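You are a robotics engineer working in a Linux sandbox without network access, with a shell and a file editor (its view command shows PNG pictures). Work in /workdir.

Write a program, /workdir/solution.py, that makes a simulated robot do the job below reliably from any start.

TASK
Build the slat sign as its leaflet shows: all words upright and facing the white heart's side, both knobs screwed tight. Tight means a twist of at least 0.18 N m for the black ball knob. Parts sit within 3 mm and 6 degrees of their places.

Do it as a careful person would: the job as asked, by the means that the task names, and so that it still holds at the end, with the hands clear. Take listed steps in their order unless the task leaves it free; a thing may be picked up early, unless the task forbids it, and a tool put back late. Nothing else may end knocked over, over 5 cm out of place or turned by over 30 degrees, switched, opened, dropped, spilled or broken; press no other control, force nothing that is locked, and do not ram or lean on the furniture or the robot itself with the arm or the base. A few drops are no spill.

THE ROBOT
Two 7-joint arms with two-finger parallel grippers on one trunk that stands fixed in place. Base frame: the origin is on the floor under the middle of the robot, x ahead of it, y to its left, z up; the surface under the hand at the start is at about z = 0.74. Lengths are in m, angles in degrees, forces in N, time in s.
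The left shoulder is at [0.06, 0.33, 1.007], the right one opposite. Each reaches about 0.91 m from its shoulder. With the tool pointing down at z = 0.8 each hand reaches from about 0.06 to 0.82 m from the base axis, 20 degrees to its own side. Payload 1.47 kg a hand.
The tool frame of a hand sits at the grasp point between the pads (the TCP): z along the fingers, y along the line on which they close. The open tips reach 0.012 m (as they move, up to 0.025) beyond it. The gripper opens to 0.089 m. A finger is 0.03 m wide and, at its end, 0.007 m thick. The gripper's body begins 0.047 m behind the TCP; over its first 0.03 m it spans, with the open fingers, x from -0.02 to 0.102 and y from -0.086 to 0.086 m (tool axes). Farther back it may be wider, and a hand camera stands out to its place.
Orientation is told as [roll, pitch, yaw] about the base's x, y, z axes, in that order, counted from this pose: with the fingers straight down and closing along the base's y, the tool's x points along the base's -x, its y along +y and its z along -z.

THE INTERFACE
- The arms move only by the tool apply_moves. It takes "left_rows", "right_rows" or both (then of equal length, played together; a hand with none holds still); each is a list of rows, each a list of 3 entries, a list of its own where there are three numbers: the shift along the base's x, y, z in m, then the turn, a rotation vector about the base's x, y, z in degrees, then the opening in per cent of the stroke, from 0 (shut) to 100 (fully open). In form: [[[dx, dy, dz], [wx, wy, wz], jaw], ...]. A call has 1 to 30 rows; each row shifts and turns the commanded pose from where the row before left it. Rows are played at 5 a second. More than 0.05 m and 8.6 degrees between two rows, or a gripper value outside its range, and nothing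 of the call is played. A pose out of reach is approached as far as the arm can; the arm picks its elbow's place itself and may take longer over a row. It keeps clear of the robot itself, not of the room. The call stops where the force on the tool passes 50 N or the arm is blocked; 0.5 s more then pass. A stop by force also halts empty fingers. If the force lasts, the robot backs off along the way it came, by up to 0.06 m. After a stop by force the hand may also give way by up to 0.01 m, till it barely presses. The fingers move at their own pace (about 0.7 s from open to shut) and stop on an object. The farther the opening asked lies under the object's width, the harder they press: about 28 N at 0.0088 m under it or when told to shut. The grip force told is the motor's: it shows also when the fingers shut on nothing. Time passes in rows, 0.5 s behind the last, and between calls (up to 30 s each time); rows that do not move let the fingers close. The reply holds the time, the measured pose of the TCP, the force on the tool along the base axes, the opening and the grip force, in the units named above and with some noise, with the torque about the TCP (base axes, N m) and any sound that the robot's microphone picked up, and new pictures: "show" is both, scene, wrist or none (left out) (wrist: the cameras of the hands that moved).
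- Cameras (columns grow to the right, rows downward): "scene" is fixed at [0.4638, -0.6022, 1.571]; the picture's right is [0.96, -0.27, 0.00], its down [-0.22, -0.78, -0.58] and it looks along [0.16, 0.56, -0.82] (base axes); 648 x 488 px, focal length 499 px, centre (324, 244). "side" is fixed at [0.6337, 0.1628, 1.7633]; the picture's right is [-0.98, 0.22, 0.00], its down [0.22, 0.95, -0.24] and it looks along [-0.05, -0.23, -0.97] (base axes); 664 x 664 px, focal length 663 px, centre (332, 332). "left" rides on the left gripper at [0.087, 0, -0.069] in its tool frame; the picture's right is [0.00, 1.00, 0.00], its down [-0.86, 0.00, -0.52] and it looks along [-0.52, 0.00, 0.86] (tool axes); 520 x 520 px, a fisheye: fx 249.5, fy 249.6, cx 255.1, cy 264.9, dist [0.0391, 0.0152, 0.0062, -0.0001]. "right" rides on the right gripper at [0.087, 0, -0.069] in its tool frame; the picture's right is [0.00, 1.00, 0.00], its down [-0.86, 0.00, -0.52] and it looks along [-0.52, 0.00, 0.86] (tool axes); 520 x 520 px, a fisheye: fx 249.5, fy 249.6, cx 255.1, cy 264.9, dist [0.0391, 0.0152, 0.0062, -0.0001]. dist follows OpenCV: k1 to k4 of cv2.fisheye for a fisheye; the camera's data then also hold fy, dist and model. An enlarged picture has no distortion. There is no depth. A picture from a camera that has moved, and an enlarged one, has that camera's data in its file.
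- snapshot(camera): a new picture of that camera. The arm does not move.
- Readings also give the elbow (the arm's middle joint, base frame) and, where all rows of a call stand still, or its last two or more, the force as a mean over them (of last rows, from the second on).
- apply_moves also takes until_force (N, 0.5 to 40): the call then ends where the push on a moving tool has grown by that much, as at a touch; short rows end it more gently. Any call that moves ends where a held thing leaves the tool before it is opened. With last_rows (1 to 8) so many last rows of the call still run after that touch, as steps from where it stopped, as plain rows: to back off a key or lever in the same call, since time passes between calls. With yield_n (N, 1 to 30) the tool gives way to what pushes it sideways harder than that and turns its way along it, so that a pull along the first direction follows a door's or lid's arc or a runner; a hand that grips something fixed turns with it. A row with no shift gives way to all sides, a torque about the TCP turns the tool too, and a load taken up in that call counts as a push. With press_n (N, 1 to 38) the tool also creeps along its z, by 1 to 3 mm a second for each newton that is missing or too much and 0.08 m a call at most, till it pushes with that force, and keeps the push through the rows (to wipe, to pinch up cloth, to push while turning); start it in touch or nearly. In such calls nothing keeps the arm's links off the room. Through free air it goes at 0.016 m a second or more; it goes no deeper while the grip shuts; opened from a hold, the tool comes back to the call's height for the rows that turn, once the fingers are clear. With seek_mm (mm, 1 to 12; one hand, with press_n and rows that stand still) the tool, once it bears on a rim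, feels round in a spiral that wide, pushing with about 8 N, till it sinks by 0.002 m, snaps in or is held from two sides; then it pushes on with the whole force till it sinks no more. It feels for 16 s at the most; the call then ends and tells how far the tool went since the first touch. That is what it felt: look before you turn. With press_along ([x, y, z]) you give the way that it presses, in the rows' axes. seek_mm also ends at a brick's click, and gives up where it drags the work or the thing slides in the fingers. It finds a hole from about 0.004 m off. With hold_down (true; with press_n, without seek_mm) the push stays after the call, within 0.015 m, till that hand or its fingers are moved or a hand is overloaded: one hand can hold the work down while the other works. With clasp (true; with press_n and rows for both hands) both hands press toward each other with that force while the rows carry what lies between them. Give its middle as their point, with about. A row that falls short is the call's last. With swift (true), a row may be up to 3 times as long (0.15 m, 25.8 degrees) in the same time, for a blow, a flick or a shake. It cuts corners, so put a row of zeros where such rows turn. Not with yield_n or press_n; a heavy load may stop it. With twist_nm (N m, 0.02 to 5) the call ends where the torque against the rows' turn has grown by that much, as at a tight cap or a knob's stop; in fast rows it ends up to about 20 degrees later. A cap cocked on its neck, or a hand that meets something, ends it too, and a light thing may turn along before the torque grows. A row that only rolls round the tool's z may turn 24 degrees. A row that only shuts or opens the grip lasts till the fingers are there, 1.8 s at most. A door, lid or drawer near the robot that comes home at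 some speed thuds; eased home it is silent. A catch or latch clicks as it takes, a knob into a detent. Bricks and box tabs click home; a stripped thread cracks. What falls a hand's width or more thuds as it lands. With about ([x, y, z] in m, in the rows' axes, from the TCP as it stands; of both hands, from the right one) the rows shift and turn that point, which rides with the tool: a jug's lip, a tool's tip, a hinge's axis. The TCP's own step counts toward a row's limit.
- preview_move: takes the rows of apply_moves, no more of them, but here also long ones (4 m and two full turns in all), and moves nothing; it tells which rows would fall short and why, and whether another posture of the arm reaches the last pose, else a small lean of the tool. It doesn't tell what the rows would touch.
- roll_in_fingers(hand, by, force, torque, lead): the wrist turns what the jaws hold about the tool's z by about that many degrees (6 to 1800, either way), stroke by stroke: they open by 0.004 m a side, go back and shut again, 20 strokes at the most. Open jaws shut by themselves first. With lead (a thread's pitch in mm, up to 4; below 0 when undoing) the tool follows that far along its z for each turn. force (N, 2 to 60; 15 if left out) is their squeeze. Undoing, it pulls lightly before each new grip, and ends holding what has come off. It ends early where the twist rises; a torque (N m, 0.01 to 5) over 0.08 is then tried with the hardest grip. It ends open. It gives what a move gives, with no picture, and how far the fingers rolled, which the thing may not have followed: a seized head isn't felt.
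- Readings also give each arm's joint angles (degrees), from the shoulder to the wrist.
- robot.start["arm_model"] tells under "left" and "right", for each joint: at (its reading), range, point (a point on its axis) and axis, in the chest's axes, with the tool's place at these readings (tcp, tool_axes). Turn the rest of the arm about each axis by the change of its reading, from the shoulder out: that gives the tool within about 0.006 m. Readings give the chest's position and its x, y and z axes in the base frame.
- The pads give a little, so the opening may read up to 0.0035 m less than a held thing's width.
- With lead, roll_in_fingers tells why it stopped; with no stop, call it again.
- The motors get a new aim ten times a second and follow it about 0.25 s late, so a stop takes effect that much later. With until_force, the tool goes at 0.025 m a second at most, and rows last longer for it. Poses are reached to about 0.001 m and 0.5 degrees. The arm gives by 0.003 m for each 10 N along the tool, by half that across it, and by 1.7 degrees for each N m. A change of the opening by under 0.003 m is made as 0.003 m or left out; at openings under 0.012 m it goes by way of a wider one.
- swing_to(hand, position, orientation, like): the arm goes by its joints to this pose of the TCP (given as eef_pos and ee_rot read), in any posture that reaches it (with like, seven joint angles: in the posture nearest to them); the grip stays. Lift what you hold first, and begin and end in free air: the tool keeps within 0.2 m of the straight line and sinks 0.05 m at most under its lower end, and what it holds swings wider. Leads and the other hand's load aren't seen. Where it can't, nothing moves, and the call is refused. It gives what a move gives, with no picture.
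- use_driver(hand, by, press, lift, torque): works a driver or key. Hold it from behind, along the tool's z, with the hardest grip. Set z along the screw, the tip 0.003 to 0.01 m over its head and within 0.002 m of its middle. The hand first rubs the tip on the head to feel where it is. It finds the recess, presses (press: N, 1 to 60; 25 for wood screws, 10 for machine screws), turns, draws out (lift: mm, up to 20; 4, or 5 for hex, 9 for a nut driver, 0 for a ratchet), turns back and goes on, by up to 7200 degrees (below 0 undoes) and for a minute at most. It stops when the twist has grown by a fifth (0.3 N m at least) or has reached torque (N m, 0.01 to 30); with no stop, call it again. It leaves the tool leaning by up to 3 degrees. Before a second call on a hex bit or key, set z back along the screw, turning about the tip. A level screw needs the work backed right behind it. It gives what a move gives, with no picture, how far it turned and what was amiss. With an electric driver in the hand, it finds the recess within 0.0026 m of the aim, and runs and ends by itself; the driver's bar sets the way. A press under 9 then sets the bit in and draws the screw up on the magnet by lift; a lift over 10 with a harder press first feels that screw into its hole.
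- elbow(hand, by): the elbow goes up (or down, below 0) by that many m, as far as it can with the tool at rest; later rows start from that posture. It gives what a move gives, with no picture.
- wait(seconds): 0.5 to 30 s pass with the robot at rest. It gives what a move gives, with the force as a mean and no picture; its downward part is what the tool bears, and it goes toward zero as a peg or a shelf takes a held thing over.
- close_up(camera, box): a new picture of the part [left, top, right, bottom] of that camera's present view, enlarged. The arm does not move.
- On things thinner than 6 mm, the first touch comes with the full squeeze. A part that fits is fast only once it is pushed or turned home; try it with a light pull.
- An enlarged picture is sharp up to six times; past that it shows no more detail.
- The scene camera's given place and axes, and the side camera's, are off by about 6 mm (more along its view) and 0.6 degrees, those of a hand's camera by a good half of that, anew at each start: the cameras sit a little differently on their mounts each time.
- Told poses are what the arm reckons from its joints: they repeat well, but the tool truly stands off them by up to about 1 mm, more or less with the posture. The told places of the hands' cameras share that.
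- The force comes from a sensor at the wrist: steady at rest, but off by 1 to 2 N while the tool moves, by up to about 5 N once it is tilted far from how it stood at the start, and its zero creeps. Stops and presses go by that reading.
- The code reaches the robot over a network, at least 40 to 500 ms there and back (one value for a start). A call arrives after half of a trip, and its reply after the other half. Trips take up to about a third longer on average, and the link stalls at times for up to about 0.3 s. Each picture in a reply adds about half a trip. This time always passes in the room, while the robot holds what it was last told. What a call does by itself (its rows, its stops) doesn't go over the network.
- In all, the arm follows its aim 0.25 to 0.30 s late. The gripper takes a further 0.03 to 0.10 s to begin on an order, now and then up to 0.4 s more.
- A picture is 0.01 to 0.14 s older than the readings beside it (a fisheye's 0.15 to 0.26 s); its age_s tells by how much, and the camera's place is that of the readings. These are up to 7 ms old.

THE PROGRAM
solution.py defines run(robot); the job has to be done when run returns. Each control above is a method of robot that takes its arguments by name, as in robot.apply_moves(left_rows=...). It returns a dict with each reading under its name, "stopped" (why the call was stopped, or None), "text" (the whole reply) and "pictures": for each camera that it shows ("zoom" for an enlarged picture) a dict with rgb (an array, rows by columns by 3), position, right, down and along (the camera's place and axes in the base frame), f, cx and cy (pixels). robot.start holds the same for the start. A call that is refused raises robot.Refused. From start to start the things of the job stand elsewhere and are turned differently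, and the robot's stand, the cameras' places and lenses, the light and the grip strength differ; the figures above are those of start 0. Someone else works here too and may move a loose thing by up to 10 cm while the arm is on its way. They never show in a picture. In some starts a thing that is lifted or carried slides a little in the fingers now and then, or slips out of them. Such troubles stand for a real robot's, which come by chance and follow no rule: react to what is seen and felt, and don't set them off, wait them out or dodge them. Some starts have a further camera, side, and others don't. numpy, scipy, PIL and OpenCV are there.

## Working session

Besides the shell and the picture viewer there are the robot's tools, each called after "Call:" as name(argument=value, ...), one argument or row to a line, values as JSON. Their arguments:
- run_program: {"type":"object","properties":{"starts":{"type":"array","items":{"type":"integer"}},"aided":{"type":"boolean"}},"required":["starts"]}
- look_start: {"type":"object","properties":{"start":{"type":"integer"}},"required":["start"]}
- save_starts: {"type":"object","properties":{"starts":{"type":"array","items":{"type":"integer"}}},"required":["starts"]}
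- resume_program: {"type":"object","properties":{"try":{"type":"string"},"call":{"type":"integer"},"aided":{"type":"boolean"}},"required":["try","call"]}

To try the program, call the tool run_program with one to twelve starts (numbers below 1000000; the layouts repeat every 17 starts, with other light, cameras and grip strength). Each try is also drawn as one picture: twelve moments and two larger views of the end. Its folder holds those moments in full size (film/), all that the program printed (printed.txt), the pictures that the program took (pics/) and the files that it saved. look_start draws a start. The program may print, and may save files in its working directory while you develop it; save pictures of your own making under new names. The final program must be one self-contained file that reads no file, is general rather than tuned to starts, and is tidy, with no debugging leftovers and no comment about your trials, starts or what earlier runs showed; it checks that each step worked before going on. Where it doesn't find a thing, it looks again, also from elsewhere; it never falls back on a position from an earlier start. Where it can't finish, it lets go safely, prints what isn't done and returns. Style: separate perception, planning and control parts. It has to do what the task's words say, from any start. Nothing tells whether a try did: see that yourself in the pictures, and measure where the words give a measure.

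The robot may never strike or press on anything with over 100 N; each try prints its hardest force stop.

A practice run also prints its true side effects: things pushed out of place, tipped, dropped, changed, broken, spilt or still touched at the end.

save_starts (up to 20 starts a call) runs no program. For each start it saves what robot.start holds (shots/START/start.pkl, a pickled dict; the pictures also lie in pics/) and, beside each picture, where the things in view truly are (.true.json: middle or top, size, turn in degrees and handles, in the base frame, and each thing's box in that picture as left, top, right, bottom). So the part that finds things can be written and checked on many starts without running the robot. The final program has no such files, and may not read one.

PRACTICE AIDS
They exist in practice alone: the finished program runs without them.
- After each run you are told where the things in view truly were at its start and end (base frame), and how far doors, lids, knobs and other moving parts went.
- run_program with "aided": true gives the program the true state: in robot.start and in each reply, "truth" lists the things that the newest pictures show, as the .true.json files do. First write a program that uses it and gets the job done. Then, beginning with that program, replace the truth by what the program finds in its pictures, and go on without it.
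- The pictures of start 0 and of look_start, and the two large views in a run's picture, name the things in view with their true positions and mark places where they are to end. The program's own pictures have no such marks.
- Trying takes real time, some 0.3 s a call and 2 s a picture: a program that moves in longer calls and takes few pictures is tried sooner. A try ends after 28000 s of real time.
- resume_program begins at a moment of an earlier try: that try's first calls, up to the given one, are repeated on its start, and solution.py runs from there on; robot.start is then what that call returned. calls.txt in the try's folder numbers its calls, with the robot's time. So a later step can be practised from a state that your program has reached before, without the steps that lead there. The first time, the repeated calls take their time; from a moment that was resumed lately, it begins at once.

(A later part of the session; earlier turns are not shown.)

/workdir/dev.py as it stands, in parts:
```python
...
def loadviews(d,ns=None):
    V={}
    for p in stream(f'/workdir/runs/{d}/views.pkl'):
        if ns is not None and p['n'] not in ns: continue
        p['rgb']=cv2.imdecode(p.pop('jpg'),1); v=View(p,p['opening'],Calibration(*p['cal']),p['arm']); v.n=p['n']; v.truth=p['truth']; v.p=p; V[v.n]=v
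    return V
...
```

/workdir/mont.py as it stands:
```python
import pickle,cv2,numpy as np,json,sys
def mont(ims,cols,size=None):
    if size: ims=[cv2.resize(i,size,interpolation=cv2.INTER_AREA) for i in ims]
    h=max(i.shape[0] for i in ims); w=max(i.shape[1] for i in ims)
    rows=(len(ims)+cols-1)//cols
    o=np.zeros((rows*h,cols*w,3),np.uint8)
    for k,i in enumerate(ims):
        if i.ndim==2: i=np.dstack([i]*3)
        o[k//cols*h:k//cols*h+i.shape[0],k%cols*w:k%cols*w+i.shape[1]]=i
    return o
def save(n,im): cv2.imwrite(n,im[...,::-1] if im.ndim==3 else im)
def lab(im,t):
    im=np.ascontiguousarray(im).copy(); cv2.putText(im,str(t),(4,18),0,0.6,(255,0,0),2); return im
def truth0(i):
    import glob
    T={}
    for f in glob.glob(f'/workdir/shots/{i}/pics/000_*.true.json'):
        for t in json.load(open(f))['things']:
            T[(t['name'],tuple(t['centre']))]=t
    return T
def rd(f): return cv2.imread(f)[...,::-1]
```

```bash
cd /workdir && awk '/^== rail/{c++} c>=1&&c<=2' runs/031_start1084/out.txt | grep -v 'apply [lr]  \[' | cut -c1-210 | head -120
```

```text
== rail t 740.3 real 1215
   #355 t747 swing r  [ 261.3 -235.  1014.6] [-0.1, 0.1, -109.7] F[-0.1, -0.3, -0.7] M0.0 w88.8  
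   #358 t751 swing r  [ 581.8 -350.8 1014.5] [-0.1, 0.0, -109.7] F[-0.1, -0.3, -0.6] M0.01 w88.8  
  exam #360 rail [ 451.1 -211.6  755.2] y92.0 T0.0 ch 1.0mm 0.0deg o0.98 d0.89 f0.99 
   #361 t756 swing r  [ 554.5   50.3 1086.4] [0.2, -0.1, -135.8] F[0.0, -0.4, -0.3] M0.01 w88.8  
   #364 t760 swing r  [ 439.5 -193.  1086.6] [-0.2, 0.2, 164.3] F[-0.1, -0.4, -0.6] M0.01 w88.8  
  refit #366 foot [570.2 -53.1 769. ] y-15.9 T0.0 ch 0.5mm 0.0deg o0.95 d0.90 f0.91 
  refit #366 first post [478.6 -27.1 846.2] y-15.6 T0.1 ch 0.9mm 0.4deg o0.95 d0.86 f0.99 
  refit #366 second post [662.5 -79.2 846.5] y164.0 T0.7 ch 0.6mm 0.7deg o0.92 d0.84 f0.99 
   #367 t766 swing r  [ 451.3 -212.  1010.1] [-0.1, 0.0, -88.0] F[-0.2, -0.2, -0.7] M0.02 w88.8  
  refit #369 rail [ 450.9 -211.   755.2] y92.0 T0.0 ch 0.6mm 0.1deg o0.96 d0.89 f0.98 
   #371 t774 apply r {'until_force': 6} [ 451.6 -210.8  785.6] [0.1, 0.0, -88.0] F[-1.1, -0.6, 1.5] M0.0 w45.6 STOP stopped in row 10 (right hand): the force on the tool changed by as much as was asked; the com
Setback: the fingers met something on their way to the rail.
   #373 t779 swing l  [ 460.   379.7 1039.8] [0.1, 0.1, 39.9] F[-0.8, 0.0, 0.7] M0.01 w88.8  
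   #374 t781 swing r  [ 439.9  -99.6 1039.7] [-0.2, -0.1, -25.1] F[-0.2, -0.4, -0.8] M0.01 w45.6  
  found #404 foot [570.  -52.7 769.3] y-15.9 T0.0 ch 0.5mm 0.0deg o0.96 d0.81 f0.85 
  found #404 rail [ 479.6 -254.   754.7] y92.4 T1.0 ch 0.0mm 1.0deg o0.94 d0.75 f0.94 
  found #404 first knob [ 628.6 -281.4  761.8] y0.0 T0.0 ch 0.0mm 0.0deg o0.99 d0.79 f1.00 
  found #404 second knob [ 630.8 -208.3  761.8] y0.0 T0.0 ch 0.0mm 0.0deg o0.97 d0.74 f1.00 
== rail t 826.3 real 1348
   #405 t841 swing l  [ 299.5  500.4 1080. ] [0.2, 0.2, -179.9] F[-0.6, 0.3, 0.9] M0.01 w88.8  
   #406 t843 swing r  [ 394.4 -374.5 1015.2] [0.0, 0.1, -35.9] F[0.1, -0.2, -0.6] M0.0 w88.8  
   #409 t848 swing r  [ 670.3 -262.9 1015.3] [0.0, 0.0, -65.7] F[0.3, -0.6, -0.7] M0.01 w88.8  
  exam #411 rail [ 479.8 -254.   754.9] y92.5 T0.0 ch 0.3mm 0.1deg o0.98 d0.89 f0.99 
   #412 t852 swing r  [ 556.9   29.4 1086.9] [0.2, -0.1, -80.9] F[0.3, -0.4, -0.9] M0.02 w88.8  
   #415 t857 swing r  [ 606.9 -240.6 1086.3] [-0.1, 0.1, -15.9] F[0.0, -0.4, -0.8] M0.01 w88.8  
  refit #417 foot [570.5 -52.7 769.6] y-15.9 T0.0 ch 0.6mm 0.0deg o0.97 d0.89 f0.90 
  refit #417 first post [479.  -26.4 846.6] y-15.6 T0.2 ch 1.0mm 0.4deg o0.97 d0.89 f1.00 
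  refit #417 second post [662.6 -78.5 846.9] y164.0 T0.8 ch 1.0mm 0.8deg o0.94 d0.77 f0.99 
   #418 t862 swing r  [ 479.5 -253.7 1009.3] [0.0, 0.0, -87.4] F[0.1, -0.5, -1.0] M0.01 w88.8  
  refit #420 rail [ 480.1 -253.8  754.9] y92.5 T0.0 ch 0.3mm 0.0deg o0.95 d0.82 f0.98 
   #422 t870 apply r {'until_force': 6} [ 479.9 -253.7  774.7] [0.0, 0.1, -87.4] F[0.0, -0.4, -0.8] M0.02 w46.5  
      grip 25.1
   #426 t880 swing r  [ 549.7 -129.5 1011.3] [0.2, 0.2, 164.3] F[0.2, -0.6, -1.5] M0.01 w33.9  
   shows [5.0, 40.0, 124.0]
      evidence [0.78 0.92 0.92] 0.92
  held #429 rail [ 550.  -130.6  992.1] y-15.8 T0.4 ch 1.0mm 0.1deg o0.90 d0.92 f0.98 
      in hand [ 0.4 -0.8  0.5][ 0.   0.  -0.1]
   #430 t886 swing r  [ 571.1  -52.6 1011.6] [0.1, 0.0, 164.4] F[0.1, -0.3, -1.5] M0.01 w33.9  
      evidence [0.89 0.89 0.92] 0.92
  held #432 rail [571.7 -53.1 956.8] y-15.7 T0.2 ch 0.1mm 0.0deg o0.90 d0.89 f0.98 
      in hand [ 0.  -0.1  0. ][-0. -0.  0.]
   #433 t892 apply r {'until_force': 6} [571.5 -52.2 956.4] [0.1, 0.0, 164.4] F[0.2, -0.3, -1.4] M0.02 w33.9  
      home [-0.2  0.4 -0. ]
   #434 t897 apply r {'until_force': 3.5} [570.9 -51.9 938.3] [0.0, -0.3, 164.4] F[0.3, -0.5, 0.5] M0.03 w33.9 STOP stopped in row 21 (right hand): the force on the tool changed by as much as was asked; the com
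   tap sunk 12.7
   #435 t898 apply r {'until_force': 6} [571.7 -51.3 938.1] [0.1, -0.3, 164.4] F[0.0, -0.6, -0.1] M0.0 w33.9 STOP stopped in row 4 (right hand): the force on the tool changed by as much as was asked; the comman
   #436 t900 apply r {'until_force': 12} [571.6 -51.7 938. ] [-0.3, 0.0, 164.3] F[0.3, -0.6, -0.6] M0.02 w33.9 STOP stopped in row 6 (right hand): the force on the tool changed by as much as was asked; the comm
   #440 t907 swing r  [ 533.2   89.8 1087.7] [0.1, -0.1, -166.0] F[0.3, -0.5, -0.9] M0.02 w45.9  
   #443 t912 swing r  [ 439.9 -192.6 1087.3] [-0.2, 0.1, 163.8] F[0.2, -0.5, -0.5] M0.0 w88.8  
  refit #445 foot [570.2 -53.1 769.4] y-15.9 T0.0 ch 0.5mm 0.0deg o0.96 d0.93 f0.89 
  refit #445 first post [478.5 -26.9 852. ] y-16.0 T0.2 ch 4.6mm 0.2deg o0.67 d0.62 f1.00 
  refit #445 second post [662.1 -79.  847.2] y164.1 T0.5 ch 0.3mm 0.5deg o0.89 d0.89 f0.98 
  seat #445 rail [572.5 -52.7 919.2] y-15.7 T6.7 ch 12.0mm 6.7deg o0.98 d0.84 f0.99 
   seated rail 11.8 6.7 False
   #446 t917 swing r  [ 575.   -53.3 1011. ] [-0.1, -6.7, 164.3] F[0.3, -0.2, -0.7] M0.0 w88.8  
  refit #448 rail [571.7 -52.6 919.2] y-15.6 T6.7 ch 0.7mm 0.2deg o0.94 d0.83 f0.98 
   #450 t923 apply r {'until_force': 6} [574.  -53.4 938.7] [0.0, -6.7, 164.2] F[0.1, -0.4, -0.6] M0.0 w45.9  
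      grip 25.2
   #452 t926 apply r {'until_force': 6} [574.9 -53.  939.1] [0.0, -6.7, 164.2] F[0.1, -0.7, -0.3] M-0.01 w33.9 STOP stopped in row 3 (right hand): the force on the tool changed by as much as was asked; the comm
   #453 t928 apply r {'until_force': 12} [574.8 -53.  938.9] [-0.4, -6.4, 164.4] F[0.1, -0.7, 0.0] M-0.02 w33.9 STOP stopped in row 5 (right hand): the force on the tool changed by as much as was asked; the com
   #457 t935 swing r  [ 554.4   50.5 1094. ] [-0.1, -0.2, -135.9] F[0.3, -0.3, -0.5] M0.0 w45.9  
   #460 t940 swing r  [ 440.  -193.2 1093.7] [-0.2, -0.2, 164.0] F[0.3, -0.4, -0.6] M0.01 w88.5  
  refit #462 foot [570.5 -53.2 769.5] y-15.9 T0.0 ch 0.3mm 0.0deg o0.98 d0.94 f0.90 
  refit #462 first post [478.5 -27.7 852.6] y-15.5 T0.4 ch 5.3mm 0.6deg o0.82 d0.63 f0.98 
  refit #462 second post [662.7 -78.9 847.3] y164.0 T0.8 ch 0.7mm 0.8deg o0.86 d0.85 f0.99 
  seat #462 rail [573.  -53.5 919.4] y-15.6 T6.7 ch 12.1mm 6.7deg o0.97 d0.82 f0.99 
   seated rail 11.9 6.7 False
   #463 t945 swing r  [ 575.2  -55.1 1012.6] [-0.1, -6.7, 164.4] F[0.2, -0.4, -0.7] M0.0 w88.5  
  refit #465 rail [572.2 -53.4 919.4] y-15.5 T6.7 ch 0.8mm 0.1deg o0.95 d0.81 f0.98 
   #467 t952 apply r {'until_force': 6} [574.5 -54.  939. ] [-0.2, -6.7, 164.4] F[0.3, -0.4, -0.7] M0.0 w45.9  
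      grip 24.9
   #469 t955 apply r {'until_force': 6} [575.3 -53.7 938.6] [-0.1, -6.7, 164.4] F[0.1, -0.7, -0.8] M-0.01 w33.9 STOP stopped in row 3 (right hand): the force on the tool changed by as much as was asked; the com
   #470 t957 apply r {'until_force': 12} [575.2 -54.2 938.7] [-0.2, -6.5, 164.5] F[0.2, -0.2, -0.4] M0.02 w33.9 STOP stopped in row 5 (right hand): the force on the tool changed by as much as was asked; the com
   #474 t964 swing r  [ 554.7   49.8 1094.4] [0.0, 0.0, -135.7] F[0.1, -0.3, -0.8] M0.01 w45.9  
   #477 t969 swing r  [ 440.7 -193.7 1094.1] [0.0, 0.1, 164.1] F[0.0, -0.5, -0.8] M0.02 w88.8  
  refit #479 foot [570.5 -53.1 769.4] y-15.9 T0.0 ch 0.2mm 0.0deg o0.97 d0.93 f0.90 
  refit #479 first post [478.3 -27.9 853.1] y-15.3 T0.1 ch 5.9mm 0.6deg o0.84 d0.62 f0.95 
  refit #479 second post [663.1 -79.  847.6] y163.9 T1.0 ch 0.5mm 1.0deg o0.93 d0.84 f1.00 
  seat #479 rail [573.5 -54.4 919.4] y-15.4 T6.7 ch 12.4mm 6.7deg o0.97 d0.82 f0.99 
   seated rail 12.0 6.7 False
Setback: the rail doesn't go all the way down.
   #480 t975 swing l  [ 380.2  379.8 1039.8] [-0.1, 0.0, 10.0] F[-0.6, 0.3, 0.9] M0.01 w88.8  
   #481 t979 swing r  [ 360.1 -100.1 1040.3] [-0.1, 0.1, 5.3] F[0.1, -0.4, -0.6] M0.0 w88.8  
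  found #511 foot [570.1 -52.6 769.3] y-15.9 T0.0 ch 0.7mm 0.1deg o0.95 d0.79 f0.84 
  found #511 first knob [ 628.8 -281.5  762.3] y0.0 T0.0 ch 0.0mm 0.0deg o0.94 d0.72 f1.00 
  found #511 second knob [ 630.8 -208.4  762.3] y0.0 T0.0 ch 0.0mm 0.0deg o0.93 d0.75 f1.00 
```

```bash
cd /workdir && cat vf.py; python3 - <<'E'
from dev import *
V=loadviews('031_start1084',[432,442,445,448])
ims=[cv2.resize(V[n].rgb,(700,700)) for n in sorted(V)]
cv2.imwrite('v/a.png',np.vstack([np.hstack(ims[:2]),np.hstack(ims[2:])])[...,::-1])
E
grep -n "def entry_pose" -A22 src/*.py
```

```text
from dev import *
# usage: vf.py run n1,n2,... [size]: shows the views just before the fits at call numbers, with the fits drawn
d=sys.argv[1]; ns=list(map(int,sys.argv[2].split(','))); size=int(sys.argv[3]) if len(sys.argv)>3 else 520
F=list(stream(f'runs/{d}/fits.pkl')); allv=[p['n'] for p in stream(f'runs/{d}/views.pkl')]; fn=sorted({f[0] for f in F}); ims=[]
for n in ns:
    prev=max([m for m in fn if m<n]+[0]); V=loadviews(d,[k for k in allv if prev<k<=n][-4:])
    for v in V.values():
        im=None
        for f in F:
            if f[0]==n: im=draw(v,shape_of(f[2]),f[4],sc=size/v.rgb.shape[0],im=im)
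        ims.append(lab(im,v.n))
save('v/a.png',mont(ims,min(len(ims),1560//size)))
src/h_grasp.py:108:def entry_pose(part, seat, scene):
src/h_grasp.py-109-    """The pose over its seat at which a part first meets the tenon, the grooves or the studs."""
src/h_grasp.py-110-    if part.shape is POST:
src/h_grasp.py-111-        return scene.foot.pose @ shifted(seat, EZ * TENON_HEIGHT)
src/h_grasp.py-112-    mouth = (0.0125, 0, POST_HEIGHT) if part.shape is SLAT else (0, 0, POST_HEIGHT + STUD_HEIGHT)
src/h_grasp.py-113-    a, b = (apply(post.pose, mouth) for post in sorted(scene.posts, key=lambda post: post.seat[0, 3]))
src/h_grasp.py-114-    position = (a + b) / 2 + (b - a) / 2 * seat[0, 3] / TENON_X + EZ * part.shape.size[2] / 2
src/h_grasp.py-115-    return pose(position, axes_zx(EZ, b - a) @ seat[:3, :3])
src/h_grasp.py-116-
src/h_grasp.py-117-
```

View /workdir/v/a.png

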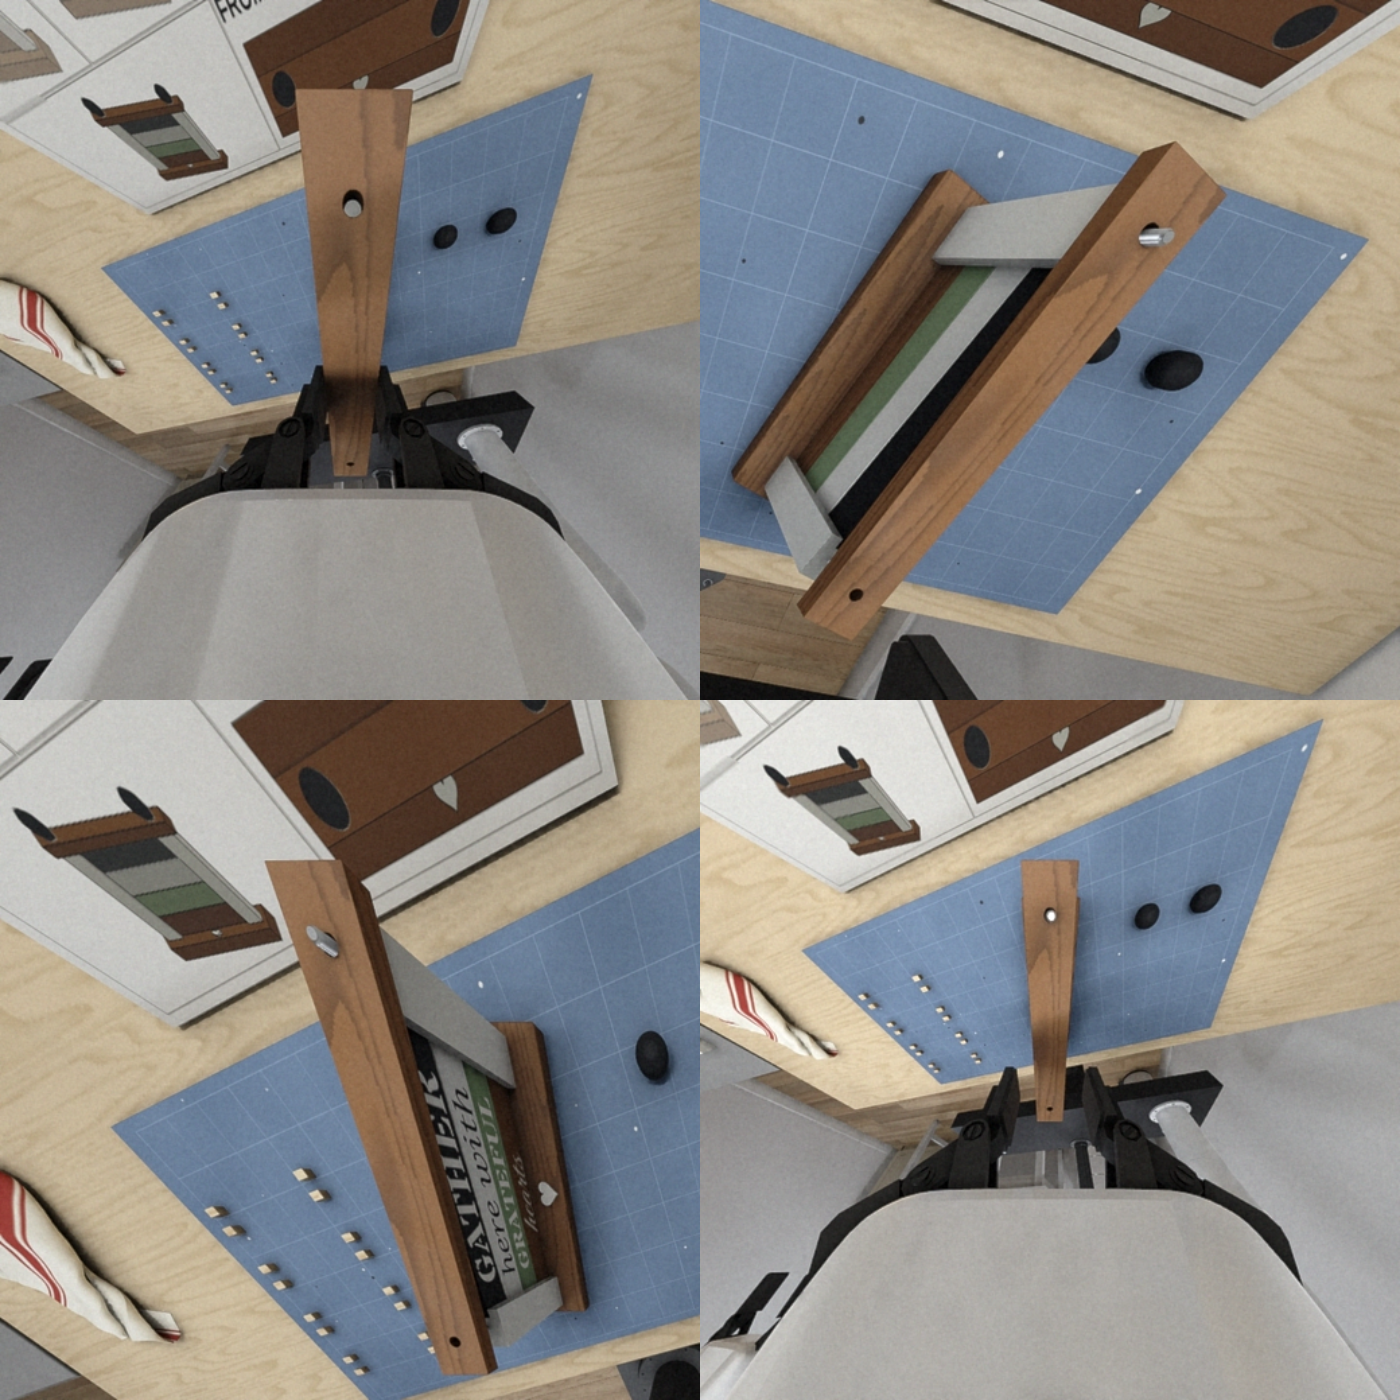

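```bash
cd /workdir && cat xhead.py; echo ------; cat x11.py; echo -----; cat ed.py; sed -n 1,107p src/h_grasp.py
```

```text
def run(robot):
    sys.stdout = open("out.txt", "w", buffering=1)
    print(list(robot.start))
    st=dict(robot.start); st.update(robot.wait(seconds=0.5)); st.setdefault('arm_model',{"left": {"at": [49.11, -14.57, -10.27, 110.14, -2.63, 84.19, -140.52], "range": [[-175.0, 175.0], [-116.0, 118.0], [-175.0, 175.0], [-3.0, 181.0], [-175.0, 175.0], [-95.0, 178.0], [-175.0, 175.0]], "point": [[0.06, 0.33, 0.0], [0.06, 0.33, 0.0], [0.0118, 0.3857, 0.2836], [0.0516, 0.354, 0.2966], [0.3231, 0.1354, 0.339], [0.3231, 0.1354, 0.339], [0.3818, 0.0872, 0.2421]], "axis": [[0.0, 0.0, -1.0], [0.7559, 0.6546, 0.0], [0.1646, -0.1901, -0.9679], [0.6308, 0.7746, -0.0449], [-0.7686, 0.6317, 0.1009], [0.635, 0.7725, 0.0008], [-0.0007, -0.0004, 1.0]], "slides": [False, False, False, False, False, False, False], "tcp": [0.3819, 0.0872, 0.0923], "tool_axes": [[-1.0, -0.0009, -0.0007], [-0.0009, 1.0, 0.0004], [0.0007, 0.0004, -1.0]]}, "right": {"at": [75.73, -40.19, -42.58, 122.7, -25.91, 89.4, -138.88], "range": [[-175.0, 175.0], [-116.0, 118.0], [-175.0, 175.0], [-3.0, 181.0], [-175.0, 175.0], [-95.0, 178.0], [-175.0, 175.0]], "point": [[0.06, -0.33, 0.0], [0.06, -0.33, 0.0], [0.0134, -0.5133, 0.2238], [0.0551, -0.4934, 0.2488], [0.3364, -0.2936, 0.3141], [0.3364, -0.2936, 0.3141], [0.3936, -0.2439, 0.2169]], "axis": [[0.0, 0.0, 1.0], [-0.9692, 0.2465, 0.0], [-0.1591, -0.6255, 0.7639], [-0.5862, 0.6824, 0.4367], [0.7544, 0.6563, -0.0127], [-0.6563, 0.7545, -0.0002], [-0.0016, -0.0016, -1.0]], "slides": [False, False, False, False, False, False, False], "tcp": [0.3933, -0.2441, 0.0671], "tool_axes": [[-1.0, 0.0017, 0.0016], [0.0017, 1.0, -0.0016], [-0.0016, -0.0016, -1.0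]]}}); robot.start=st
------

def run(robot):
    sys.stdout = open("out.txt", "w", buffering=1)
    print(list(robot.start))
    st=dict(robot.start); st.update(robot.wait(seconds=0.5)); st.setdefault('arm_model',{"left": {"at": [49.11, -14.57, -10.27, 110.14, -2.63, 84.19, -140.52], "range": [[-175.0, 175.0], [-116.0, 118.0], [-175.0, 175.0], [-3.0, 181.0], [-175.0, 175.0], [-95.0, 178.0], [-175.0, 175.0]], "point": [[0.06, 0.33, 0.0], [0.06, 0.33, 0.0], [0.0118, 0.3857, 0.2836], [0.0516, 0.354, 0.2966], [0.3231, 0.1354, 0.339], [0.3231, 0.1354, 0.339], [0.3818, 0.0872, 0.2421]], "axis": [[0.0, 0.0, -1.0], [0.7559, 0.6546, 0.0], [0.1646, -0.1901, -0.9679], [0.6308, 0.7746, -0.0449], [-0.7686, 0.6317, 0.1009], [0.635, 0.7725, 0.0008], [-0.0007, -0.0004, 1.0]], "slides": [False, False, False, False, False, False, False], "tcp": [0.3819, 0.0872, 0.0923], "tool_axes": [[-1.0, -0.0009, -0.0007], [-0.0009, 1.0, 0.0004], [0.0007, 0.0004, -1.0]]}, "right": {"at": [75.73, -40.19, -42.58, 122.7, -25.91, 89.4, -138.88], "range": [[-175.0, 175.0], [-116.0, 118.0], [-175.0, 175.0], [-3.0, 181.0], [-175.0, 175.0], [-95.0, 178.0], [-175.0, 175.0]], "point": [[0.06, -0.33, 0.0], [0.06, -0.33, 0.0], [0.0134, -0.5133, 0.2238], [0.0551, -0.4934, 0.2488], [0.3364, -0.2936, 0.3141], [0.3364, -0.2936, 0.3141], [0.3936, -0.2439, 0.2169]], "axis": [[0.0, 0.0, 1.0], [-0.9692, 0.2465, 0.0], [-0.1591, -0.6255, 0.7639], [-0.5862, 0.6824, 0.4367], [0.7544, 0.6563, -0.0127], [-0.6563, 0.7545, -0.0002], [-0.0016, -0.0016, -1.0]], "slides": [False, False, False, False, False, False, False], "tcp": [0.3933, -0.2441, 0.0671], "tool_axes": [[-1.0, 0.0017, 0.0016], [0.0017, 1.0, -0.0016], [-0.0016, -0.0016, -1.0]]}}); robot.start=st
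    b=Builder(robot); s=b.scene
    s.foot.pose=pose((.607,-.041,.747),rot(EZ*-99))
    for p in s.posts+s.slats[:1]: p.seat=seats_of(p,s)[0]
    b.survey()
    for p in s.slats[1:3]: b.persist(b.build_in,p)
-----
def sub(fn,a,b):
    s=open('/workdir/src/'+fn).read()
    if s.count(a)!=1: print('SUB FAILED',fn,repr(a[:60]),s.count(a)); return
    open('/workdir/src/'+fn,'w').write(s.replace(a,b))
def cut(fn,a,b,new):
    s=open('/workdir/src/'+fn).read()
    try: i=s.index(a); j=s.index(b,i) if b else len(s)
    except ValueError: print('CUT FAILED',fn,a,b); open('/workdir/failed_cut.txt','a').write(new); return
    open('/workdir/src/'+fn,'w').write(s[:i]+new+s[j:])
# ======================================================================================
# Planning: grasps and seats
# ======================================================================================

FINGER_GAP = 0.006  # between each open finger and the part
HOVER = 0.06  # how far over a grasp the hand stops to look


@dataclass(eq=False)
class Grasp:
    tool: np.ndarray  # the tool's pose in the part's frame
    width: float  # 0 for a mere touch with shut fingers
    cost: float = 0.0


def opening_for(width):
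    return min(width + 2 * FINGER_GAP, STROKE)


def over(tool, height=HOVER):
    """The tool drawn up from a grasp, in the plane of its pads."""
    return shifted(tool, height * unit(EZ - tool[:3, 1] * tool[2, 1]))


def grasp_family(shape, closing, sides, heights, alongs=(0.0,), leans=(0,)):
    """Grasps that close along one direction and come from the given sides.

    A spot just inside the pads' lowest edge or corner lies so far toward that side (height)
    and so far along it, from the part's middle.
    """
    width = 2 * 0.014 if shape is KNOB else shape.size @ np.abs(closing)
    grasps = []
    for side, height, along, lean, flip in itertools.product(sides, heights, alongs, leans, (1, -1)):
        y, z = flip * closing, -rot(closing * lean) @ side
        x = np.cross(y, z)
        spot = shape.middle + side * height + np.cross(closing, side) * along
        tcp = spot - z * (tip_reach(width) - 0.006) + x * 0.009 * np.clip(2 * x @ side, -1, 1)
        cost = abs(lean) / 60 + 50 * abs(along) + 100 * (height - min(heights))
        grasps.append(Grasp(pose(tcp, np.stack([x, y, z], axis=1)), width, cost))
    return grasps


# Grasps with which a part is built in.
FITTING_GRASPS = {
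    FOOT: grasp_family(FOOT, EY, [EZ], [0.001], (0, -0.02, 0.02, -0.04, 0.04)),
    POST: [replace(grasp, cost=grasp.cost + 0.25 * (1 - grasp.tool[0, 0]) + 60 * (grasp.width - 0.026))
           for closing in (EY, EX) for grasp in grasp_family(POST, closing, [EZ], [0.039], leans=(0, -15, 15))],
    SLAT: grasp_family(SLAT, EY, [EZ], [0.007], (0, -0.012, 0.012, -0.03, 0.03)),
    RAIL: grasp_family(RAIL, EY, [EZ, -EZ], [0.0025], (0, -0.02, 0.02, -0.04, 0.04)),
    KNOB: [grasp for yaw in range(0, 180, 30) for grasp in grasp_family(KNOB, rot(EZ * yaw) @ EY, [EZ], [0.0])],
}
# Further grasps, with which it is turned upright.
LEANS = (0, -20, 20, -35, 35, -45, 45, -55, 55)
ALONGS = (0, -0.025, 0.025, -0.05, 0.05)
TURNING_GRASPS = {
    FOOT: [],
    POST: [grasp for closing, side in ((EY, EX), (EX, EY))
           for grasp in grasp_family(POST, closing, [side, -side], [0.0, 0.006], (0, -0.02, 0.02, -0.04, 0.04), LEANS)],
    SLAT: (grasp_family(SLAT, EY, [EZ, -EZ], [0.002, 0.008], ALONGS, LEANS)
           + grasp_family(SLAT, EZ, [EY, -EY], [0.002, 0.0045, 0.0065], ALONGS, LEANS)),
    RAIL: (grasp_family(RAIL, EY, [EZ, -EZ], [0.0025, 0.005], ALONGS, LEANS)
           + grasp_family(RAIL, EZ, [EY, -EY], [0.003], ALONGS, LEANS)),
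    KNOB: (grasp_family(KNOB, EY, [rot(EY * turn) @ EZ for turn in range(-220, 40, 10)], [0.0, 0.0015, 0.003])
           + [grasp for yaw in range(30, 180, 30)
              for grasp in grasp_family(KNOB, rot(EZ * yaw) @ EY, [EZ], [0.0015], leans=(-25, 25))]),
}
# Poses in which the shut fingers press on a slat's upper edge; the farther out, the better.
PRESSES = [Grasp(pose((along, 0, SLAT_HEIGHT / 2 + tip_reach(0)), pointing_down(yaw)), 0.0, -100 * abs(along))
           for along in np.linspace(-0.06, 0.06, 13) for yaw in range(0, 360, 30)]
# The directions of a part that may point up when it is set down, from the best to the worst.
UPS = {
    FOOT: [EZ],
    POST: [EZ, EX, -EX, EY, -EY],
    SLAT: [EZ, EX, -EX, -EZ, EY, -EY],
    RAIL: [EZ, -EZ, EX, -EX, EY, -EY],
    KNOB: [EZ, rot(EY * -18) @ EZ, -EX],  # let go with a slight tilt, it rocks onto its base
}


def plain_grasps(shape):
    return FITTING_GRASPS[shape] + TURNING_GRASPS[shape]


def edge_grasps(shape, place):
    """Grasps that close level on a long part's edges, however it is rolled."""
    length = np.eye(3)[shape.size.argmax()]
    closing = np.cross(place[2, :3], length)
    if shape is KNOB or np.linalg.norm(closing) < 0.5:
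        return []
    top = unit(np.cross(length, closing))
    return grasp_family(shape, unit(closing), [top], [-0.004, -0.001, 0.002], ALONGS, LEANS[:3])


def seats_of(part, scene):
    """The poses in the foot's frame that the leaflet allows for a part."""
    if part.shape is SLAT:
        return [pose(EZ * (FOOT_HEIGHT + SLAT_HEIGHT * (scene.slats.index(part) + 0.5)))]
    if part.shape is RAIL:
        return [pose(EZ * (POST_TOP + RAIL_HEIGHT / 2), rot(turn)) for turn in 180 * np.eye(4, 3)]
    if part.shape is POST:
        seats = [pose((-TENON_X, 0, FOOT_HEIGHT))]
    else:
        seats = [pose((-TENON_X, 0, POST_TOP + RAIL_HEIGHT + KNOB_WAIST), rot(EZ * yaw)) for yaw in range(0, 360, 90)]
    taken = [other.seat[0, 3] for other in scene.built if other.shape is part.shape]
    return [seat for seat in seats + [HALF_TURN @ seat for seat in seats] if seat[0, 3] not in taken]
```

```bash
cd /workdir && cat src/e_orient.py | cut -c1-140
```

```text
# ======================================================================================
# Perception: which way round a part is
# ======================================================================================

WORDS = {  # the ink on each slat, in cells of 2 x 3 mm; the leaflet shows the slats in this order from below
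    "brown": """
        ....................##..........................................
        ....................#.....................#.....................
        ...................#................#....##.....................
        ..................##.....###..###...#...##...#..................
        .................##.##..##.#.##.##...##.#....#..................
        .................#..#..##...#..##....#.##....##.................
        ................##.##.##...##..#....#..#..##.##.................
        ...............##..##..#....#..#....#..##.#.##..................""",
    "green": """
        ................................................................
        ..##.##..###.##....###...##.##.#####.###.###.###.###..##.####...
        .##...#...##..##....##...#..##..#.##...#..##...#.##....#..##....
        ###.......##.###...#.##.....##....##.#....##.##..##....#..##....
        ###..###..#####....#.###....##....##.#....##.#...##....#..##....
        .##..###..##.##...#...##....##....##...#..##.....##....#..##...#
        ..##.##...##..##..#...###...##....##..##..##......##..#...##..##
        ................................................................""",
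    "white": """
        ..#............................................#........##......
        ..#............................................#....#...##......
        .##................................................##...##......
        .##..##...#..##..###.#..#..#.....#.#...#..##.#.#...##...###.##..
        .##...#..##..#...##....#..##.......#...#...#...#...#....##..##..
        .##..##..##......##....##..........#...#...#..##...#....##..##..
        .#...##..##...#..##....##.........##..##..#...##...#....#...##..
        .#...###..####...#......###........###.###.....##..###..#...##..""",
    "black": """
        ...##.###.....###....######.##.#####.#####.#########.####.###...
        ..##...##.....###....##.###..##.###...###...###...##..###..###..
        .###....#......###...#..###..#..###...###...###....#..###..###..
        ####.........##.###.....###.....###.#.###...######....###.###...
        ####..####...#..###.....###.....###...###...######....###.##....
        .###...###..##.#.###....###.....###...###...###....#..###.###...
        .###...##...#....###....###.....###...###...###...##..###..###..
        ...##.###..###...####...####...####...####.###..####..####..###.""",
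}
LEGIBLE = 0.5  # the least match of a word that is believed
HEART = np.array([0, -0.021, FOOT_HEIGHT])


def spun(shape, place, vector):
    """The pose of a shape that is turned about its middle, in its own axes."""
    return turned(place, place[:3, :3] @ vector, apply(place, shape.middle))


def levelled(shape, place, tolerance):
    """The pose with the shape's most upright axis set plumb, if that moves no corner beyond the tolerance."""
    axis = place[:3, 2 if shape is KNOB else np.abs(place[2, :3]).argmax()]
    up = EZ * np.sign(axis[2])
    level = turned(place, unit(np.cross(axis, up)) * angle_between(axis, up), apply(place, shape.middle))
    return level if np.abs(apply(level - place, shape.corners)).max() < tolerance else place


def facing(view, point, normal):
    return unit(view.position - point) @ normal


def strokes(image):
    """A picture of a word without its shading."""
    return (cv2.GaussianBlur(image, (0, 0), 0.7) - cv2.blur(image, (25, 1))).ravel()


def word_match(colour, place, views, solids):
    """How well the front of a slat at about this pose shows its word, up to 1."""
    ink = np.array([[cell == "#" for cell in row] for row in WORDS[colour].split()], float)
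    ink = strokes(cv2.resize(-ink if colour == "white" else ink, (128, 24)))
    x, z = np.meshgrid(np.linspace(-0.0635, 0.0635, 128), np.linspace(0.0115, -0.0115, 24))
    front = np.dstack([x, np.full_like(x, -SLAT.size[1] / 2), z]).reshape(-1, 3)
    fronting = [view for view in views if facing(view, place[:3, 3], -place[:3, 1]) > 0.15]
    best = 0.0
    for view, along, up in itertools.product(fronting, np.linspace(-0.003, 0.003, 7), (-0.0015, 0, 0.0015)):
        points = apply(place, front + (along, 0, up))
        seen = view.sees(points) & ~hidden(points, view.position, solids)
        if seen.mean() > 0.4:
            shown = strokes(view.sample(view.rgb, points)[:, 2].reshape(x.shape).astype(float))[seen]
            best = max(best, np.cov(shown, ink[seen])[0, 1] / (np.hypot(shown.std(), 1.5) * ink[seen].std() + 1e-6))
    return best


def hole_evidence(place, views):
    """Above 0 where the views show a knob's dark hole at this pose, below 0 where they miss it."""
    spokes = np.array([rot(EZ * angle) @ EX for angle in range(0, 360, 20)])
    hole, base = (apply(place, spokes * radius - EZ * KNOB_WAIST) for radius in (0.0012, 0.006))
    darker = [np.median(view.sample(view.rgb, hole)) < 0.72 * np.median(view.sample(view.rgb, base))
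              for view in views if facing(view, hole[0], -place[:3, 2]) > 0.4]
    return 2 * np.mean(darker) - 1 if darker else 0.0


def orient_foot(part, views, solids):
    def heart_brightness(place):
        return np.median([view.sample(view.rgb, apply(place, [HEART]))[0, 2] for view in views])

    return max(part.pose, part.pose @ HALF_TURN, key=heart_brightness), True


def orient_post(part, views, solids):
    tries = [spun(POST, spun(POST, part.pose, EX * flip), EZ * spin) for flip in (0, 180) for spin in (0, 90, 180, 270)]
    fits = [fit_edges(POST, part.colour, place, views, reach=0.005, solids=solids)
            for place in tries if place[2, 2] > -0.5]
    print("post variants", np.sort([fit.evidence for fit in fits])[::-1][:3])  #DEV
    return max(fits, key=lambda fit: fit.evidence).pose, True


def orient_slat(part, views, solids):
    tries = [spun(SLAT, part.pose, turn) for turn in 180 * np.eye(4, 3)]
    matches = [word_match(part.colour, place, views, solids) for place in tries]
    print("word matches", np.round(matches, 2))  #DEV
    if max(matches) > LEGIBLE:
        return tries[np.argmax(matches)], True
    return max(tries, key=lambda place: 0.1 * place[2, 2]
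               - max(facing(view, place[:3, 3], -place[:3, 1]) for view in views)), False


def orient_knob(part, views, solids):
    def merit(fit):
        alone = [fit_edges(KNOB, part.colour, fit.pose, [view], SHIFT, 0.001, solids).detail for view in views]
        return np.mean(alone) + 0.15 * hole_evidence(fit.pose, views)

    tries = [pose(part.middle, rot(EZ * yaw) @ rot(EY * tilt))
             for tilt in (0, 35, 90, 135, 180) for yaw in range(0, 360 if tilt % 180 else 1, 45)]
    fits = [fit_edges(KNOB, part.colour, place, views, reach=0.002, solids=solids) for place in tries]
    _b = sorted([(round(merit(f), 2), round(angle_between(f.pose[:3, 2], EZ)), tuple(f.pose[:3, 2])) for f in fits])[::-1]; print("knob vari
    return max(fits, key=merit).pose, True


def fit_load(load, view, margin):
    """Fits a part in the fingers. That it has slid is believed if that fits better by the margin."""
    shape, place, axes = load.part.shape, view.tool @ load.pose, view.tool[:3, :3]
    end_on = load.width < 0.015  # a slat that shows only its thin side doesn't show a tilt
    moves = {KNOB: SHIFT, POST: ANY_MOVE}.get(shape, LEVEL_MOVE if end_on else BETWEEN_PADS)
    starts = [(place, [move for move in moves if move not in fixed], 0.002) for fixed in ((0, 2, 4), (4,), ())]
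    starts += [(shifted(turned(place, axes[:, 1] * tilt, view.tool[:3, 3]), -EZ * drop), moves, 0.004)
               for drop in np.arange(-0.005, 0.03, 0.005) for tilt in ((0, -6, 6) if 4 in moves else (0,))]
    fits = [fit_edges(shape, load.part.colour, start, [view], free, reach, axes=axes) for start, free, reach in starts]
    print("      evidence", np.round([f.detail for f in fits], 2)[:3], round(max(f.detail for f in fits), 2))  #DEV

    def merit(fit):
        distance, angle = pose_gap(fit.pose, place)
        return fit.detail + margin * (fit is fits[0]) - 10 * min(distance, 0.012) - 0.04 * min(angle, 4)

    best = max(fits, key=merit)
    return best if best.detail + margin > 0.45 and (best.fill > 0.65 or not end_on) else None


def examine(part, views, solids):
    """Fits a part to close views of it. Gives the fit, and whether it is sure which way round the part is."""
    moves = SHIFT if part.shape is KNOB else ANY_MOVE
    rough = max((fit_edges(part.shape, part.colour, part.pose, views, moves, reach, solids) for reach in (0.005, 0.02)),
                key=lambda fit: fit.quality)
    if rough.fill < 0.5:
        return rough, False
    orient = {FOOT: orient_foot, POST: orient_post, SLAT: orient_slat, KNOB: orient_knob}.get(part.shape)
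    place, sure = orient(replace(part, pose=rough.pose), views, solids) if orient else (rough.pose, True)
    level = levelled(part.shape, place, 0.004 if part.shape is KNOB else 0.002)
    moves = ANY_MOVE if level is place else LEVEL_MOVE
    return fit_edges(part.shape, part.colour, level, views, moves, 0.0015, solids), sure
```

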